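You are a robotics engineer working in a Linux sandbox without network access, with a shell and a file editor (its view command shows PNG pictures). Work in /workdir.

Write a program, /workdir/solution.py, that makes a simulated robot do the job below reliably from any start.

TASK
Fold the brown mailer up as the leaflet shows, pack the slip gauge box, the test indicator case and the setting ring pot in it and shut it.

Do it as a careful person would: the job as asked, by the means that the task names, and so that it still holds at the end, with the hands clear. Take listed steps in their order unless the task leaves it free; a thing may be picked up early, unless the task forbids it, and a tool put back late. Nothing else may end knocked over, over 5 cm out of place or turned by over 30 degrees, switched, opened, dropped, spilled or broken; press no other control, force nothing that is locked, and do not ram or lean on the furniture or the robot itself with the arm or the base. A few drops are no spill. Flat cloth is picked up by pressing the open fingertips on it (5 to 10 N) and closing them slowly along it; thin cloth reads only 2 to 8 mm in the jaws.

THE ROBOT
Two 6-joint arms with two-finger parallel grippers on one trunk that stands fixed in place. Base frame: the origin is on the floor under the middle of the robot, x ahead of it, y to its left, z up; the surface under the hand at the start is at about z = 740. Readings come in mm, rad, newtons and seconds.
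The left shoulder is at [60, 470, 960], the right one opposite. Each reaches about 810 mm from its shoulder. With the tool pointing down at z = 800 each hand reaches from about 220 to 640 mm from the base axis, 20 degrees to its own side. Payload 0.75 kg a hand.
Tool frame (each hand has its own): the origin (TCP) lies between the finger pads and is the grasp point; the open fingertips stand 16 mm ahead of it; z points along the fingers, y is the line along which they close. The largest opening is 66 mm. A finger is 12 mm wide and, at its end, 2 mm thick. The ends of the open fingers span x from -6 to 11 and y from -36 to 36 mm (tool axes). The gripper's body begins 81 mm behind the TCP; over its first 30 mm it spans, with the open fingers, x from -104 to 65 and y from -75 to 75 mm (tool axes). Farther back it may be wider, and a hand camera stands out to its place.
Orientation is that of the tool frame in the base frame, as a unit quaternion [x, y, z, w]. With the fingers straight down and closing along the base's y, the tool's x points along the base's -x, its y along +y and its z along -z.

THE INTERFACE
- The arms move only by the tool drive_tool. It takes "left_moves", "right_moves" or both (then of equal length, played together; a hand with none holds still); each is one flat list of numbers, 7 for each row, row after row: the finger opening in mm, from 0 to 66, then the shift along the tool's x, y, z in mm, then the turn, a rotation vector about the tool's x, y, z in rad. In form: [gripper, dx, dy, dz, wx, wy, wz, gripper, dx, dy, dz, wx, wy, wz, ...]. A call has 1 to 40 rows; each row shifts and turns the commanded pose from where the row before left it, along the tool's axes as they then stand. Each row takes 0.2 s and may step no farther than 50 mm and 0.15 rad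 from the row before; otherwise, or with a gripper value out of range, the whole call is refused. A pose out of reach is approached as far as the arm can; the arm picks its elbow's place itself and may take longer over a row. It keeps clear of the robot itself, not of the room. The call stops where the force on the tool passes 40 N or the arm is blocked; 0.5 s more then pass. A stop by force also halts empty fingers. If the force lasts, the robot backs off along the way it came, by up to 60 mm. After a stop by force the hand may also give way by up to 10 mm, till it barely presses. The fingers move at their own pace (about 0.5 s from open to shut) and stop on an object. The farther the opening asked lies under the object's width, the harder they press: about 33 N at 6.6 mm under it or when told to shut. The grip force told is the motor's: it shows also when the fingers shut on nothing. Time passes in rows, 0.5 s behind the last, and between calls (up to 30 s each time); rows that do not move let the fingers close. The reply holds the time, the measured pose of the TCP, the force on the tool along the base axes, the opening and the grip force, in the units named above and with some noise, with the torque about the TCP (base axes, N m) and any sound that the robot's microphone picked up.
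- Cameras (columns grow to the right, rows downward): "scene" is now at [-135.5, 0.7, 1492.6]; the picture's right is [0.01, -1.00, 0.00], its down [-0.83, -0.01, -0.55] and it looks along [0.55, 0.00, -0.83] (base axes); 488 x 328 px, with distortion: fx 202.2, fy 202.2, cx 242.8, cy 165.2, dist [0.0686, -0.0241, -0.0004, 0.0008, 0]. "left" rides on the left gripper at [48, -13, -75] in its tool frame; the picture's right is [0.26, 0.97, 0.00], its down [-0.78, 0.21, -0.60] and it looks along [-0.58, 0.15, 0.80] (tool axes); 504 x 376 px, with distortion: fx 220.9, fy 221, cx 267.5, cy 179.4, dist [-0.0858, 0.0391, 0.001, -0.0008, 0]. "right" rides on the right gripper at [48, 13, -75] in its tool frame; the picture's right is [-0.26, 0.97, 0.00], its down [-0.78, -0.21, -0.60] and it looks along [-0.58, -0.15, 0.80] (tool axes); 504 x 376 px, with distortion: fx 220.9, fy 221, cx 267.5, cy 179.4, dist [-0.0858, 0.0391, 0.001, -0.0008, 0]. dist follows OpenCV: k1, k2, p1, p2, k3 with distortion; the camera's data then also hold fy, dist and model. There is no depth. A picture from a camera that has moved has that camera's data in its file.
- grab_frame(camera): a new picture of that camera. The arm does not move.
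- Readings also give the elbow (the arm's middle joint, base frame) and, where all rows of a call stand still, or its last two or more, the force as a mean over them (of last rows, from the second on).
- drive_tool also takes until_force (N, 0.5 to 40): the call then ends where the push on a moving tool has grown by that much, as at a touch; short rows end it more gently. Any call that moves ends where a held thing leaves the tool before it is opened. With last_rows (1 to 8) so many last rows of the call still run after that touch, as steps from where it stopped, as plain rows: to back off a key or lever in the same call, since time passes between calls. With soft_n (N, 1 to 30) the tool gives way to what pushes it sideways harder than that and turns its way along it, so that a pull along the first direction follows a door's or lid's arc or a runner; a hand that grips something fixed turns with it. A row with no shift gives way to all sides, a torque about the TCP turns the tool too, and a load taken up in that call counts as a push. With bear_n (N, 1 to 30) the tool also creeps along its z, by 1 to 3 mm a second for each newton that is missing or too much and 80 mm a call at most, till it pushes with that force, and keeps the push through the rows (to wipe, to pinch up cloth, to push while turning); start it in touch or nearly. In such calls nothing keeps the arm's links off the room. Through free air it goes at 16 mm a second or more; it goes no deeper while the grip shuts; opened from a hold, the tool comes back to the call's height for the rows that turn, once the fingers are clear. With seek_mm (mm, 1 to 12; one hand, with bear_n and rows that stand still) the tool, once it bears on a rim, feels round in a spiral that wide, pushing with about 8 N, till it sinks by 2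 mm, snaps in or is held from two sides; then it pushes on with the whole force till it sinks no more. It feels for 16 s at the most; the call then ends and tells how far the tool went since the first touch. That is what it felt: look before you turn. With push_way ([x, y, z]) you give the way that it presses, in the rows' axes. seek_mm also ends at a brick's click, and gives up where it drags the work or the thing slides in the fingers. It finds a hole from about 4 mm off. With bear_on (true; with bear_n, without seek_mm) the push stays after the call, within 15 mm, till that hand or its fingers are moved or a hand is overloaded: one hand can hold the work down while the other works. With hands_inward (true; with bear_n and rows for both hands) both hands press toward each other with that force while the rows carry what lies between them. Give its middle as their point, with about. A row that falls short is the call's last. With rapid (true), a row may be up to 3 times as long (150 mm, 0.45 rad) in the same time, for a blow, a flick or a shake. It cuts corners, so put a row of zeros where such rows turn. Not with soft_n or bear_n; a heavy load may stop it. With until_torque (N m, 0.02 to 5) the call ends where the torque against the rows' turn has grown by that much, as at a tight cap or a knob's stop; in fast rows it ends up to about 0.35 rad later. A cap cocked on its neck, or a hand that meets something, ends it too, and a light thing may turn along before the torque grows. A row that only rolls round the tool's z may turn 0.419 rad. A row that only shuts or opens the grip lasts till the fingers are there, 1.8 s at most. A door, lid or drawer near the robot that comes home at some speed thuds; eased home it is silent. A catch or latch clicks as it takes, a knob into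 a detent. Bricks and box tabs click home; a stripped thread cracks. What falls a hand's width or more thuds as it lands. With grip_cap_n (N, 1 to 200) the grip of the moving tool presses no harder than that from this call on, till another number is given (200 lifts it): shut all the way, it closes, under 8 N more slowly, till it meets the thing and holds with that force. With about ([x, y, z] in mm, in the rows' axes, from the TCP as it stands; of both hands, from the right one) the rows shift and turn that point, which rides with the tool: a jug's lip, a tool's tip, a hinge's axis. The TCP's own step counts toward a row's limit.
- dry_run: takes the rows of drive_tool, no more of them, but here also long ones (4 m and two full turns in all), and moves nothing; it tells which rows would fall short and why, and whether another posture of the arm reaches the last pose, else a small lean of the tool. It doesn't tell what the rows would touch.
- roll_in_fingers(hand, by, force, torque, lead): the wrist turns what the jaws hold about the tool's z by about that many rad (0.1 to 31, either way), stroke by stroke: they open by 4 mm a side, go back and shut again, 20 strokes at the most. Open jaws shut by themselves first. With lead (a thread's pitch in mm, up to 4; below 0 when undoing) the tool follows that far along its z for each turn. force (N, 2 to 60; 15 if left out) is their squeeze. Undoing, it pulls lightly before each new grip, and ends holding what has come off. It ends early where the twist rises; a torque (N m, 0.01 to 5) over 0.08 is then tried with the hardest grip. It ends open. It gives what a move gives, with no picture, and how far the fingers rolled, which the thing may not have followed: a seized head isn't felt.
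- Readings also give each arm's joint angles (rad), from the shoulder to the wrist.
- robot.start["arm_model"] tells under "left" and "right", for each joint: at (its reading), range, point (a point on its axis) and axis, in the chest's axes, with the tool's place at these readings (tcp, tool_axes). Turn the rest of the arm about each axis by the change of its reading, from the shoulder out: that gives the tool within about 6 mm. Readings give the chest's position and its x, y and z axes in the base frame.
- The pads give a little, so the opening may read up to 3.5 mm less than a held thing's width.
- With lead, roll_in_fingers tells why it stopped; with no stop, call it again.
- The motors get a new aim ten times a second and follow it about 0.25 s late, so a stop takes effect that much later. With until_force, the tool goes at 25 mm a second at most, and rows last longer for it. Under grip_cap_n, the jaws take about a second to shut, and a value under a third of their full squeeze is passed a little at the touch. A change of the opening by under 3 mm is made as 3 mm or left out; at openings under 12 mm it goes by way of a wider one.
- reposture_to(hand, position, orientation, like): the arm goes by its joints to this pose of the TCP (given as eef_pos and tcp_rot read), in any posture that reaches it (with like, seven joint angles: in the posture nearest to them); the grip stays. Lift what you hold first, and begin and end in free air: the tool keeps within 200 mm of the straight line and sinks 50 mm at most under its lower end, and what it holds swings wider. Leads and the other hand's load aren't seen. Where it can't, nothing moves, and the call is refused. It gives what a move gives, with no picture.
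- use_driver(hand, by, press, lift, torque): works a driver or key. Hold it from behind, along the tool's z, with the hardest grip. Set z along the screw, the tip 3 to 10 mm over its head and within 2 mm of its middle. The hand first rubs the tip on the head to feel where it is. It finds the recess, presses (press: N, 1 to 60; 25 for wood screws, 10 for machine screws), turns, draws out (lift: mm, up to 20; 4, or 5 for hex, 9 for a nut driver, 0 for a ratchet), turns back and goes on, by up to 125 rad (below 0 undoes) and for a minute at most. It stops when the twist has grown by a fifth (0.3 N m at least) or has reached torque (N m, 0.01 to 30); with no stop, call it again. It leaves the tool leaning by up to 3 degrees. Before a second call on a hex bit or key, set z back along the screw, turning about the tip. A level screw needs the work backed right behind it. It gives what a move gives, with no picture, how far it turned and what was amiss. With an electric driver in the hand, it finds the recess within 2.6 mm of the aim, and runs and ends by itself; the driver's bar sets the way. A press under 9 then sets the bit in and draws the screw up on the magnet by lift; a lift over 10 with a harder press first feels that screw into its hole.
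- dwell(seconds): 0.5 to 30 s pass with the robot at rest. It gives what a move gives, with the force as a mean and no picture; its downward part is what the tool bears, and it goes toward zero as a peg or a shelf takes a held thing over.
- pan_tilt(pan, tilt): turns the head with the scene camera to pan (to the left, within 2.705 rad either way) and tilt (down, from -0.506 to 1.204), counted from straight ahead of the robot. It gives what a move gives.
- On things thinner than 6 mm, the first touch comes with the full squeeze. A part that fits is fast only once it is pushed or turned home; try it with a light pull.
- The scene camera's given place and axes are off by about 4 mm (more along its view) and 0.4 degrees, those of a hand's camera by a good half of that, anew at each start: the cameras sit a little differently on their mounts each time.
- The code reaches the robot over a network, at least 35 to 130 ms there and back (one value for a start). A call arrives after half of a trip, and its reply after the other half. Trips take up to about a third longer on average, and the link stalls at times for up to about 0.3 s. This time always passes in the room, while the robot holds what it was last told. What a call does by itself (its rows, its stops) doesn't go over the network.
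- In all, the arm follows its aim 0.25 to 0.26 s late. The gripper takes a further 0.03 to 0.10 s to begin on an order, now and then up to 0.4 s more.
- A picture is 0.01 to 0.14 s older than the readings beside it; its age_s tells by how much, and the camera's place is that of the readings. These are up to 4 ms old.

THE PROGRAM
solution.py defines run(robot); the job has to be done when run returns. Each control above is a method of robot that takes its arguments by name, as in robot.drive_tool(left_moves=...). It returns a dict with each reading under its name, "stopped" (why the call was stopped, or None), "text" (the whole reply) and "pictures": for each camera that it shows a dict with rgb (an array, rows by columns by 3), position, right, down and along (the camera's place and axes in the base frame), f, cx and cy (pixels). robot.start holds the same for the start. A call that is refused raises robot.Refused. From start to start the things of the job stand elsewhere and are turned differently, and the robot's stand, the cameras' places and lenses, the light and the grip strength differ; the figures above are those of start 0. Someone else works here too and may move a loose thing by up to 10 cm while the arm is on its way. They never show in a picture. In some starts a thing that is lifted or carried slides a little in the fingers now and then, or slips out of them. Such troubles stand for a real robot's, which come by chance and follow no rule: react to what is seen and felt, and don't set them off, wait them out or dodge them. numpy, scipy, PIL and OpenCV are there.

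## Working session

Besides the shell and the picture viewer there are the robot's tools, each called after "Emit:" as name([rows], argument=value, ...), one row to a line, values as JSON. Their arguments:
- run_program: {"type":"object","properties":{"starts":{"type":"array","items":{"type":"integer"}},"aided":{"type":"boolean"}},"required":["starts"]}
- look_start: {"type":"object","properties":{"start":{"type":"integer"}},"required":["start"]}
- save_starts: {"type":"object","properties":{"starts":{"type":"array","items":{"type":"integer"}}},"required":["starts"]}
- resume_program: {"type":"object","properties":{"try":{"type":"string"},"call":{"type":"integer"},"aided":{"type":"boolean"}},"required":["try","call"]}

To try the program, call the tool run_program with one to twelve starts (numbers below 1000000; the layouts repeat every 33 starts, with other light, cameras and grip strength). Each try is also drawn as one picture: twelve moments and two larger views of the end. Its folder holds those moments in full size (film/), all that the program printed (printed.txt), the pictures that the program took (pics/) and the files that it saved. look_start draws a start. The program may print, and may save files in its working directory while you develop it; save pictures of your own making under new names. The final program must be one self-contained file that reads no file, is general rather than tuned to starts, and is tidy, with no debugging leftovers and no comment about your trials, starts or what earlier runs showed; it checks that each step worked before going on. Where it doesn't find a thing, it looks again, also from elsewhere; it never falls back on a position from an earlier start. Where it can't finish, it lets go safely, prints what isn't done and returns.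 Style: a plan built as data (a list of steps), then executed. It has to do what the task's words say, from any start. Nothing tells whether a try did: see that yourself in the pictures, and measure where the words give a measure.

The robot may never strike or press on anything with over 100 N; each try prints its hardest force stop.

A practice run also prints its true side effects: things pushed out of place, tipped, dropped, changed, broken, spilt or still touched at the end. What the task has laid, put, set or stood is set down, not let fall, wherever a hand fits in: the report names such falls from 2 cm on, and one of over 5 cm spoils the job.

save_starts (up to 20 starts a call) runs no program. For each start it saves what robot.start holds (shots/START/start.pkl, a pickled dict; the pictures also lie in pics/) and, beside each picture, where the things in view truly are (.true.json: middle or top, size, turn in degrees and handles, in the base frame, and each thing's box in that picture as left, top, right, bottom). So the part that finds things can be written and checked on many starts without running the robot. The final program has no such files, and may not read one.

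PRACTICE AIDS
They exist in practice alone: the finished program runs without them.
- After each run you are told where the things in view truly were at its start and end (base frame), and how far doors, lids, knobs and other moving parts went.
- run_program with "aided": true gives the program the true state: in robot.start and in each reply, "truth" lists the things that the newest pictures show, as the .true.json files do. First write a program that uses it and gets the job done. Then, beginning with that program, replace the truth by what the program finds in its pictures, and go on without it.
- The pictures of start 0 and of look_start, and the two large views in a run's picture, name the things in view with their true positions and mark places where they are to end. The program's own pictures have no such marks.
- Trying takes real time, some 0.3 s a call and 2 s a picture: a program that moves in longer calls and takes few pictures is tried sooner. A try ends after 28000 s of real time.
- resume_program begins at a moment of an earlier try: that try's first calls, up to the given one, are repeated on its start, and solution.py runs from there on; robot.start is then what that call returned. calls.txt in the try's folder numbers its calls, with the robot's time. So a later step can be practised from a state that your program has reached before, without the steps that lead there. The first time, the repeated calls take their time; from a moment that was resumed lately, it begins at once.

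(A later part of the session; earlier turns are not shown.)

```bash
cd /workdir; cat dev/base.py dev/bot.py dev/model.py dev/lib2.py dev/plan.py; cat dev/mk.sh dev/pq.sh
```

```text
import numpy as np, cv2, pickle, time
from scipy.spatial.transform import Rotation as Rot
np.set_printoptions(precision=1, suppress=True, linewidth=170)
A = np.array
def unit(v):
    v = A(v, float); return v/np.linalg.norm(v)
def rotv(v): return Rot.from_rotvec(v).as_matrix()
def logr(R): return Rot.from_matrix(R).as_rotvec()
def Rx(a): return rotv([a,0,0])
def Ry(a): return rotv([0,a,0])
def Rz(a): return rotv([0,0,a])
def pose(R=None, p=(0,0,0)):
    T = np.eye(4)
    if R is not None: T[:3,:3] = R
    T[:3,3] = p; return T
def inv(T): return pose(T[:3,:3].T, -T[:3,:3].T@T[:3,3])
def app(T, P): return A(P,float)@T[:3,:3].T + T[:3,3]
def frame(z, y):
    z = unit(z); y = A(y,float); y = unit(y - z*(y@z)); return np.column_stack([np.cross(y,z), y, z])
D = np.radians
SIDE = {'left': 1, 'right': -1}
QLO = A([-3.05,-1.815,0.035,-3.05,-1.83,-3.05]); QHI = A([3.05,1.22,3.106,3.05,2.199,3.05])
def chain(hand, q):
    s = SIDE[hand]
    T1 = pose(Rz(-s*q[0]), (60, 470*s, 960))
    T2 = T1@pose(Ry(q[1]))
    T3 = T2@pose(Ry(q[2]), (59.55, 0, 300))
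    T4 = T3@pose(Rz(-s*q[3]), (0,0,200))
    T5 = T4@pose(Ry(q[4]), (0,0,100))
    T6 = T5@pose(Rz(-s*q[5]), (0,0,199.7))
    return [T1,T2,T3,T4,T5,T6]
def fk(hand, q): return chain(hand,q)[-1]
def ik(hand, T, near=None):
    s = SIDE[hand]
    w = T[:3,3] - 199.7*T[:3,2] - A([60,470*s,960])
    yaw = np.arctan2(w[1], w[0]); r = np.hypot(w[0], w[1]); d = np.hypot(r, w[2])
    a, b = np.hypot(59.55,300), 300.
    c = (d*d-a*a-b*b)/(2*a*b)
    if abs(c) > 1: return None
    e = np.arccos(c); off = np.arctan2(59.55,300)
    q2 = np.arctan2(r, w[2]) - np.arctan2(b*np.sin(e), a+b*np.cos(e)) - off
    q3 = e + off
    M = (Rz(yaw)@Ry(q2+q3)).T@T[:3,:3]
    out = []
    for sg in (1,-1):
        q5 = sg*np.arccos(np.clip(M[2,2],-1,1))
        q4 = np.arctan2(sg*M[1,2], sg*M[0,2]); q6 = np.arctan2(sg*M[2,1], -sg*M[2,0])
        out.append(A([-s*yaw, q2, q3, -s*q4, q5, -s*q6]))
    if near is None: return out[0]
    return min(out, key=lambda q: np.abs(q-near).sum())
def qof(r, hand): return np.delete(A(r[hand+'_joint angles'],float), 2)
def Tof(r, hand): return pose(Rot.from_quat(r[hand+'_tcp_rot']).as_matrix(), r[hand+'_eef_pos'])
def interp(T0, T1, t):
    return pose(T0[:3,:3]@rotv(t*logr(T0[:3,:3].T@T1[:3,:3])), T0[:3,3]+(T1[:3,3]-T0[:3,3])*t)
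def look_at(hand, eye, target, up):
    """tool pose that puts the hand camera at eye looking at target; up = direction for the picture's 'down'"""
    s = SIDE[hand]
    C = pose(np.column_stack([[0.26*s,0.97,0],[-0.78,0.21*s,-0.6],[-0.58,0.15*s,0.8]]), (48,-13*s,-75))
    u,_,vt = np.linalg.svd(C[:3,:3]); C[:3,:3] = u@vt
    return pose(frame(A(target,float)-eye, up), eye)@inv(C)
def camT(p):
    u,_,vt = np.linalg.svd(np.column_stack([p['right'],p['down'],p['along']])); return pose(u@vt, p['position'])
def project(p, Pc):
    z = np.maximum(Pc[...,2], 1e-3); x = Pc[...,0]/z; y = Pc[...,1]/z; k1,k2,p1,p2,k3 = p['dist']
    r2 = np.minimum(x*x+y*y, 4); g = 1+r2*(k1+r2*(k2+r2*k3))
    return np.stack([p['f']*(x*g+2*p1*x*y+p2*(r2+2*x*x))+p['cx'], p['fy']*(y*g+p1*(r2+2*y*y)+2*p2*x*y)+p['cy']], -1)
MASS = [0,0.79,0.32,0.41,0.11,0.85]; COM = [(0,0,0),(20,0,200),(0,0,105),(0,0,50),(0,0,45),(-15,0,-100)]
def axes(h, Ts):
    s = SIDE[h]; return A([-s*Ts[0][:3,2],Ts[1][:3,1],Ts[2][:3,1],-s*Ts[3][:3,2],Ts[4][:3,1],-s*Ts[5][:3,2]])
def grav(h,q):
    Ts = chain(h,q); ax = axes(h,Ts); mc = A([m*app(T,c) for m,T,c in zip(MASS,Ts,COM)])
    M = np.cumsum(MASS[::-1])[::-1]; S = np.cumsum(mc[::-1],0)[::-1]-M[:,None]*A([T[:3,3] for T in Ts])
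    return (np.cross(S/1000,[0,0,-9.81])*ax).sum(1)
def lag(h,q,s):
    G = grav(h,q)
    return (A([1.0,0,8,0,0,1.0])+A([0,2.3,0,10,8,40])*G - s*(A([1.7,5,6.4,3.8,4,2.2])+A([0,1.1,0,0,0,0])*np.abs(G)))/1000
def give(h,q,f):
    Ts = chain(h,q); p = app(Ts[-1],TIP); J = np.cross(axes(h,Ts),(p-A([t[:3,3] for t in Ts]))/1000)
    return A([15,3.3,3.8,10,7,40])/1000*(J@f)
TIP = A([3,0,16.])
def tool(p, z, x, tip=TIP):
    z = unit(z); R = frame(z, np.cross(z,x)); return pose(R, A(p,float)-R@tip)
def dirv(az, el): return A([np.cos(D(az))*np.cos(D(el)), np.sin(D(az))*np.cos(D(el)), -np.sin(D(el))])
def lowtip(z,x,g):
    return A([3, -g/2 if (tool([0,0,0],z,x)[:3,:3]@[0,1,0])[2] > 0 else g/2, 16.])
class Bot:
    def __init__(s, robot):
        s.robot = robot; s.r = robot.start; s.log = []; s.n = 0; s.off = OFF; s.B = B0
        s.g = {h: float(np.clip(s.r[h+'_grip_width'],0,66)) for h in SIDE}
        s.truth = {}; s.note(s.r); s.pics = []
        s.s = {h: np.zeros(6) for h in SIDE}; s.trim = {h: np.zeros(6) for h in SIDE}
        s.qd = {h: s.q(h) for h in SIDE}; s.qv = dict(s.qd); s.f = {h: np.zeros(3) for h in SIDE}; s.cmd = {h: fk(h,s.qd[h]-lag(h,s.qd[h],0)) for h in SIDE}
    def sync(s,h):
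        T = s.cmd[h]; s.call('reposture_to', hand=h, position=T[:3,3].tolist(), orientation=Rot.from_matrix(T[:3,:3]).as_quat().tolist(), like=np.insert(s.q(h),2,0).tolist())
    def note(s, r):
        for t in r.get('truth') or []: s.truth[t['name'].replace('brown mailer ','')] = t
        s.fresh = [t['name'].replace('brown mailer ','') for t in r.get('truth') or []]
    def q(s,h):
        q = qof(s.r,h); T = fk(h,q); T[:3,3] = s.r[h+'_eef_pos']; q2 = ik(h,T,q)
        return q if q2 is None or np.abs(q2-q).max()>0.006 else q2
    def T(s,h): return fk(h,s.q(h)+s.off[h])
    def goal(s,h): return fk(h,s.qd[h]+s.off[h])
    def F(s,h): return A(s.r.get(h+'_mean force', s.r[h+'_wrist_force']))
    def call(s, name, **k):
        r = getattr(s.robot, name)(**k); s.n += 1; s.note(r)
        if 'left_eef_pos' in r: s.r = r
        s.log.append((s.n, name, k, {a:b for a,b in r.items() if a!='pictures'}, {h:s.cmd[h].copy() for h in SIDE}))
        return r
    def grab(s, cam, tag=''):
        p = s.call('grab_frame', camera=cam)['pictures'][cam]
        p = dict(p, cam=cam, tag=tag, n=s.n, r={a:b for a,b in s.r.items() if a!='pictures'}, truth=dict(s.truth), fresh=s.fresh); s.pics.append(p)
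        return p
    def mv(s, L=None, R=None, gl=None, gr=None, step=34., turn=0.11, settle=0, **k):
        """waypoints: T or (T, force) or (T, force, grip), in frame s.B"""
        for h,g in (('left',gl),('right',gr)):
            if g is not None: s.g[h] = g
        paths = {}
        for h,Ws in (('left',L),('right',R)):
            if Ws is None: continue
            paths[h] = []; g = s.g[h]
            for w in (Ws if isinstance(Ws,list) else [Ws]):
                w = w if isinstance(w,tuple) else (w,(0,0,0))
                if len(w)>2: g = w[2]
                paths[h].append((s.B@w[0], s.B[:3,:3]@A(w[1],float), g))
        n = max(len(p) for p in paths.values()); rows = {h: [] for h in paths}; cur = {h: (s.goal(h),s.f[h],s.g[h]) for h in paths}; ends = {h: [] for h in paths}
        for h in paths: paths[h] += [paths[h][-1]]*(n-len(paths[h]))
        for i in range(n):
            m = 1
            for h in paths:
                d = inv(cur[h][0])@paths[h][i][0]
                m = max(m, int(np.ceil(np.linalg.norm(d[:3,3])/step-1e-6)), int(np.ceil(np.linalg.norm(logr(d[:3,:3]))/turn-1e-6)), int(np.ceil(np.linalg.norm(cur[h][1]-paths[h][i][1])/4-1e-6)))
            t = 0
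            while t < 1-1e-9:
                for k2 in range(5):
                    u = min(1,t+1/m/2**k2); Q = {h: ik(h,interp(cur[h][0],paths[h][i][0],u),s.qd[h]) for h in paths}
                    for h in paths:
                        if Q[h] is None: raise RuntimeError('unreachable %s %s'%(h,interp(cur[h][0],paths[h][i][0],u)[:3,3]))
                    if max(np.abs(Q[h]-s.off[h]-s.qd[h]).max() for h in paths) < 0.25: break
                t = u
                for h in paths:
                    f = cur[h][1]*(1-t)+paths[h][i][1]*t; s.g[h] = cur[h][2]*(1-t)+paths[h][i][2]*t; q = Q[h]-s.off[h]
                    if (q<QLO).any() or (q>QHI).any(): raise RuntimeError('limit %s %s'%(h,np.round(q,2).tolist()))
                    if abs(q[4])<0.12 and k2: print('singular',s.n,h,np.round(q,2).tolist())
                    qv = q+give(h,q,f); s.s[h] = np.clip(s.s[h]+(qv-s.qv[h])/0.002,-1,1); s.qd[h] = q; s.qv[h] = qv; s.f[h] = f
                    Tc = fk(h, qv-lag(h,q,s.s[h])+s.trim[h]); d = inv(s.cmd[h])@Tc; s.cmd[h] = Tc
                    rows[h].append([s.g[h], *d[:3,3], *logr(d[:3,:3])]); ends[h].append(Tc)
            for h in paths: cur[h] = paths[h][i]
        for h in paths:
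            rows[h] += [[s.g[h],0,0,0,0,0,0]]*settle; ends[h] += [s.cmd[h]]*settle
        N = len(next(iter(rows.values())))
        for i in range(0, N, 40):
            for h in paths: s.cmd[h] = ends[h][min(i+40,N)-1]
            r = s.call('drive_tool', **{h+'_moves': [float(x) for row in rows[h][i:i+40] for x in row] for h in paths}, **k)
            for l in r['text'].split('\n'):
                if 'out of reach' in l: raise RuntimeError(l)
            if r['stopped']:
                if 'until_force' not in k: raise RuntimeError(r['stopped'][:200])
                for h in paths: s.qv[h] = s.qd[h] = s.q(h); s.cmd[h] = fk(h,s.qd[h]); s.s[h] *= 0; s.f[h] = np.zeros(3)
                break
        return r
    def learn(s,h,gain=1.0): s.trim[h] += gain*(s.qd[h]-s.q(h))
    def ang(s): return {''.join(w[0] for w in n.split())+('t' if n=='lid' else ''): (round(t['now']) if abs(t['now'])>5 else t['now']) for n,t in s.truth.items() if 'now' in t and abs(t['now'])>0.25 and n in s.fresh}
    def now(s,n,d=0): return s.truth[n]['now'] if n in s.truth else d
    def box(s):
        t = s.truth['brown mailer']; return pose(Rz(D(t['yaw'])), [*t['centre'][:2], 740])
    def st(b, tag, h, tip=TIP):
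        T = inv(b.B)@b.T(h); C = inv(b.B)@b.goal(h); t = b.truth.get('brown mailer'); Bn = inv(b.B)@b.box()
        snd = [l for l in b.r['text'].split('\n') if 'icrophone' in l or 'sound' in l or 'hear' in l or 'click' in l]
        print(f"{b.n:3d} {tag:7s} {h[0]} {app(T,tip)} e{app(T,tip)-app(C,tip)} F{b.B[:3,:3].T@b.F(h)} g{b.r[h+'_grip_width']} box{Bn[:2,3]} {np.degrees(logr(Bn[:3,:3])[2]):.0f} t{t['tilt']}", ' '.join(f'{k}={v}' for k,v in b.ang().items()), snd or '')
    def save(s): pickle.dump(dict(log=s.log, pics=s.pics), open('log.pkl','wb'))
def run(robot):
    b = Bot(robot)
    try: main(b)
    except Exception as e: print('ERR',repr(e))
    finally:
        b.save(); print('\n'*3+' '*2500)
def hinge(p, ax, a):
    R = rotv(unit(ax)*D(a)); return pose(R, A(p,float)-R@A(p,float))
def mirror(P): return P+[(-x,y) for x,y in P[::-1] if x]
PAN = {'base': (None,None,None,mirror([(98,-56.5),(98,56.5)])),
 'fw': ('base',(0,-56.5),(-1,0),mirror([(0,-99.3),(7.4,-102.5),(10.5,-109.6),(95,-109.6),(95,-56.5)])),
 'bw': ('base',(0,56.5),(1,0),mirror([(95,56.5),(95,109.5)])),
 'lid': ('bw',(0,109.5),(1,0),mirror([(87,109.5),(87,219)])),
 'tuck': ('lid',(0,219),(1,0),mirror([(82,219),(82,246),(80.5,253),(76.5,259.5),(70.5,263.7),(63,265)]))}
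for n,s in (('l',-1),('r',1)):
    m = lambda P,t=1: [(s*x,t*y) for x,y in P]
    ear = [(95,58),(146.4,62),(146.4,92),(123,105.2),(95,108)]
    PAN[n+'fe'] = ('fw',(95*s,0),(0,-s),m(ear,-1)); PAN[n+'be'] = ('bw',(95*s,0),(0,-s),m(ear))
    PAN[n+'lw'] = ('lid',(87*s,0),(0,-s),m([(87,112),(99,115.7),(106,121.4),(114,130),(122,142),(130.5,158),(130.5,197.5),(87,212)]))
    PAN[n+'ow'] = ('base',(98.3*s,0),(0,-s),m([(98.3,-54.5),(151.3,-54.5),(151.3,54.5),(98.3,54.5)]))
    PAN[n+'wt'] = (n+'ow',(151.3*s,0),(0,-s),m([(151.3,-54),(158.2,-54),(158.2,54),(151.3,54)]))
    PAN[n+'iw'] = (n+'wt',(158.2*s,0),(0,-s),m([(158.2,-54),(208.5,-51),(208.5,-40),(211,-39),(211,-20),(208.5,-19),(208.5,19),(211,20),(211,39),(208.5,40),(208.5,51),(158.2,54)]))
def frames(ang):
    F = {}
    for n,(par,p,ax,_) in PAN.items(): F[n] = np.eye(4) if par is None else F[par]@hinge((*p,1.5),(*ax,0),ang.get(n,0))
    return F
UP = A([0,0,1.]); HAND = {-1:'left',1:'right'}
def M(b,h,W,g=None,**k): return b.mv(W,None,g,None,**k) if h=='left' else b.mv(None,W,None,g,**k)
def MM(b,h,W,V,**k): return b.mv(W,V,**k) if h=='left' else b.mv(V,W,**k)
def sh(T,d): return pose(None,d)@T
def now(b,h): return inv(b.B)@b.goal(h)
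def aim(p,az,el,roll=0,tip=TIP,s=1):
    """tool points along (az,el); roll 0 = camera underneath; s=-1 mirrors in x"""
    az = az if s>0 else 180-az; z = dirv(az,el); return tool([s*p[0],p[1],p[2]],z,rotv(z*D(roll*s))@dirv(az,el+90),tip)
def lower(az,el,roll,g,s=1): return A([3,-g/2*np.sign(aim((0,0,0),az,el,roll,s=s)[2,1]),16.])
def park(b,s,g=0): return aim((190,-60,170),170,65,0,s=s)
def press(b,s,p,az=180,el=60,roll=0,f=20,up=60):
    H = aim(p,az,el,roll,s=s); M(b,HAND[s],[sh(H,up*UP),sh(H,8*UP)],0); M(b,HAND[s],[H,(H,-f*UP)],step=4); return H
def unpress(b,s,up=60):
    H = now(b,HAND[s]); M(b,HAND[s],[H,sh(H,up*UP)])
def crease_inner(b,s,top=95,P=7):
    h = HAND[s]; g = 30; o = (180,85,90); low = lower(*o,g,s)
    d = lambda a: A([s*np.cos(D(a)),0,np.sin(D(a))]); R = lambda r,a,dz=0: aim((155+r*np.cos(D(a)),0,dz+r*np.sin(D(a))),*o,low,s)
    MM(b,h,R(62,0,110),aim((20,0,110),170,58,s=-s),**{'gl' if s<0 else 'gr':g}); b.grab(h)
    H = press(b,-s,(0,0,3),170,58); b.st('hold',HAND[-s]); b.B = b.box()
    M(b,h,[R(62,0,20),R(58,0,5)],g,step=25); b.st('near',h,low); b.learn(h)
    M(b,h,[R(57,0),(R(57,0),-3*UP),(R(53.5,0),-P*d(0)-3*UP)],step=3); b.st('push',h,low)
    for aa in (range(0,31,5),range(35,61,5),range(65,top+1,5)):
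        M(b,h,[(R(54,a,0.5+a/20),-P*d(a)) for a in aa]); b.st(f'a{aa[-1]}',h,low)
    M(b,h,[R(56,top,5),R(58,70,5),R(60,45,5),R(75,45,5),R(110,70)]); b.st('off',h,low); unpress(b,-s,100)
def toward(b,h,p,el,B=None):
    """pose (box frame) leaning toward the own shoulder"""
    B = b.B if B is None else B; d = B[:3,:3].T@(app(B,p)-[60,470*SIDE[h],0]); return aim(p,np.degrees(np.arctan2(d[1],d[0])),el)
def drag2(b,G,pl,pr,f=7):
    n = 2+int(np.linalg.norm(logr((inv(b.B)@G)[:3,:3]))/0.08); Bs = [interp(b.B,G,i/n) for i in range(n+1)]; W = {}
    for h,p in (('left',pl),('right',pr)):
        p = A([*p,3.]); R0 = (b.B@aim(p,90*(1-SIDE[h])+(D(-90)-logr(b.B[:3,:3])[2])*57.3,62))[:3,:3]
        P = [app(B,p) for B in Bs]; T = [inv(b.B)@pose(R0,q-R0@TIP) for q in P]; v = [b.B[:3,:3].T@unit(q1-q0) for q0,q1 in zip(P,P[1:])]
        W[h] = ([sh(T[0],90*UP),sh(T[0],8*UP)],[T[0],(T[0],-f*UP)],[(t,-f*UP+0.45*f*u) for t,u in zip(T[1:],v)]+[(T[-1],-f*UP)],[T[-1],sh(T[-1],100*UP)])
    for i,st in enumerate((34,4,12,34)): b.mv(W['left'][i],W['right'][i],0,0,step=st); b.st(f'drag{i}','left'); b.st('','right')
    b.B = b.box()
def pry(b,h,H,az,r,top,P=6,g=30,roll=90,off=0,back=15):
    """friction lift about hinge point H; the edge lies toward azimuth az"""
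    o = (az+180,85,roll); low = lower(*o,g); d = lambda a: dirv(az,-a); R = lambda r,a,dz=0: aim(A(H)+r*d(a)+dz*UP,*o,low)
    M(b,h,[R(r+9,0,20),R(r+5,0,5)],g,step=25); b.st('near',h,low); b.learn(h)
    M(b,h,[R(r+4,0),(R(r+4,0),-3*UP),(R(r,0),-P*d(0)-3*UP)],step=3); b.st('push',h,low)
    st = 5*54/r
    for aa in np.array_split(np.linspace(0,top,int(top/st)+1),3):
        M(b,h,[(R(r,a,0.5),-P*d(a)) for a in aa]); b.st(f'a{aa[-1]:.0f}',h,low)
    M(b,h,[(R(r+min(top-a,25)*0.2,a),-P*d(a)*max(0,1-(top-a)/25)) for a in np.arange(top,back,-2*st)]+[R(r+25,back)]); b.st('off',h,low)
def spot(ang,n,u,root='base'):
    F = frames(ang); return app(inv(F[root])@F[n],[*u,0][:3])
def lift(b,h,H,az,r,top,P=6,T=2,g=30,roll=90,el=(85,85),back=20,st=6,dr=0):
    """friction lift about hinge point H; the edge lies toward azimuth az"""
    low = lower(az+180,85,roll,g); d = lambda a: dirv(az,-a); H = A(H,float)
    R = lambda r,a,dz=0: aim(H+r*d(a)+dz*UP,az+180,np.interp(a,[8,top],el),roll,low); tip = lambda: app(inv(b.B)@b.T(h),low)
    M(b,h,[R(r+9,0,20),R(r+5,0,5)],g,step=25); b.st('near',h,low); b.learn(h)
    M(b,h,[R(r+4,0),(R(r+4,0),-3*UP),(R(r,0),-P*d(0)-4*UP)],step=3); b.st('push',h,low)
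    H += tip()-H-r*d(0)
    F = lambda a: -P*np.interp(a,[25,60],[1,.6])*d(a)+T*np.interp(a,[0,15,25],[0,1,.8])*d(a+90)
    M(b,h,[(R(r-dr*a/top,a),F(a)) for a in np.r_[0,st/3,np.arange(st,top+1,st)]],step=40); b.st('top',h,low)
    M(b,h,[(R(r+max(0,back+10-a)*.3,a),F(a)*np.clip((a-back-10)/20,0,1)) for a in np.arange(top-st,back-1,-st)]+[R(r+25,back)]); b.st('off',h,low)
def jpath(b,h,T,n=8,T0=None):
    q0 = b.qd[h]+b.off[h] if T0 is None else ik(h,b.B@T0); q1 = ik(h,b.B@T)
    if q1 is None: raise RuntimeError('unreachable goal %s'%h)
    return [inv(b.B)@fk(h,q0+(q1-q0)*(i+1)/n) for i in range(n)]
def hold(b,h,H,f=18,via=()):
    M(b,h,[*via,sh(H,8*UP)],0); M(b,h,[H,(H,-f*UP)],step=4); b.st('hold',h); return H
DEBUG=0
def balls(h,q,g):
    Ts = chain(h,q); F = [(x,s*(g/2+y),z,r) for s in (-1,1) for x,y,z,r in ((3,2,10,6),(0,6,-6,11),(-2,11,-28,18),(-5,15,-58,25))]
    S = A(F+[(-5,y,-97,34) for y in (-50,-17,17,50)]+[(-72,0,-130,42),(42,0,-91,33),(0,0,-135,46),(0,0,-190,46)],float); S[:,:3] = app(Ts[5],S[:,:3])
    return np.vstack([S,[[*app(Ts[2],(0,0,z)),42] for z in (0,60,120,180,240)]])
BOUND = {n:(A(P[3]).min(0),A(P[3]).max(0)) for n,P in PAN.items()}
def room(S,Fs,other):
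    c,r = S[...,:3],S[...,3]
    d = np.minimum(c[...,2]-755, np.hypot(np.maximum(c[...,0]-165,0),np.maximum(c[...,2]-850,0)))
    for n,F in Fs.items():
        u = app(F,c); lo,hi = BOUND[n]; d = np.minimum(d,np.hypot(np.linalg.norm(u[...,:2]-np.clip(u[...,:2],lo,hi),axis=-1),u[...,2]-1.5))
    d = np.minimum(d,(np.linalg.norm(c[...,None,:]-other[:,:3],axis=-1)-other[:,3]).min(-1))
    return (d-r).min(-1)
ABBR = dict(fw='front wall',bw='back wall',lid='lid',tuck='tuck flap',**{s[0]+k:s+' '+v for s in SIDE for k,v in dict(fe='front ear',be='back ear',lw='lid wing',ow='outer wall',wt='wall top',iw='inner wall').items()})
def angles(b): return {k:b.now(n,0) for k,n in ABBR.items()}
def go(b,h,T,g=None,ang=None):
    g0 = b.g[h]; g = g0 if g is None else g; o = HAND[SIDE[h]]; other = balls(o,b.qd[o]+b.off[o],b.g[o])
    Fs = {n:inv(b.B@F) for n,F in frames(ang or angles(b)).items()}
    T0,T1 = b.goal(h),b.B@T; q0,q1 = b.qd[h]+b.off[h],ik(h,T1); best = None
    if q1 is None or (q1<QLO).any() or (q1>QHI).any(): raise RuntimeError('go: unreachable %s %s'%(h,q1))
    for up,out,mode in sorted(((u,w,m) for u in (0,40,80,130,180,240) for w in (0,90) for m in (0,1)),key=lambda x:x[0]+x[1]+70*x[2]):
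        Q = [q0]
        for t in np.linspace(0,1,25)[1:]:
            s = np.clip((t-.12)/.76,0,1) if up else t; Ti = interp(T0,T1,s); shift = A([0,SIDE[h]*out*np.sin(np.pi*t),up*min(1,4*t,4-4*t)])
            if mode: R = fk(h,q0+(q1-q0)*s)[:3,:3]; Ti = pose(R,Ti[:3,3])
            q = ik(h,sh(Ti,shift),Q[-1])
            if q is None or (q<QLO).any() or (q>QHI).any() or np.abs(q-Q[-1]).max()>.5 or q[4]<.1 or q[2]<.7: break
            Q.append(q)
        else:
            c = room(A([balls(h,q,max(g,g0)) for q in Q]),Fs,other); t = np.linspace(0,1,25)
            m = (c-np.minimum(20,np.minimum(c[0]+60*t,c[-1]+60*(1-t))-3)).min()
            if best is None or m>best[0]: best = (m,Q,(up,out,mode),c)
            if m>=0: break
    if best is None or best[0]<-8: raise RuntimeError('go: no path %s %s'%(h,best and (best[2],best[3])))
    if DEBUG: print(h,best[2],best[3],file=__import__('sys').stderr)
    W = [inv(b.B)@fk(h,q) for q in best[1][1:]]; L = sum(max(np.linalg.norm(logr(u[:3,:3].T@v[:3,:3]))/.11,np.linalg.norm(u[:3,3]-v[:3,3])/34) for u,v in zip(W,W[1:]))
    k = 3 if L<8 else 2 if L<12 else 1
    M(b,h,W[k-1::k],g)
#!/bin/bash
cd /workdir; cat dev/base.py dev/bot.py dev/model.py dev/cal24.py dev/lib2.py dev/plan.py "$@" > solution.py; python3 -m py_compile solution.py
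#!/bin/bash
/workdir/dev/pr.sh | sed -E 's/ (l|r)?(low|row|lwt|rwt|lt|lbe|rbe|lfe|rfe|llw|rlw|tf|riw|liw)=-?[0-4]\.[0-9]//g; s/ +/ /g; s/\[ /[/g; s/\.([] ])/\1/g' | cut -c1-${1:-200}
```

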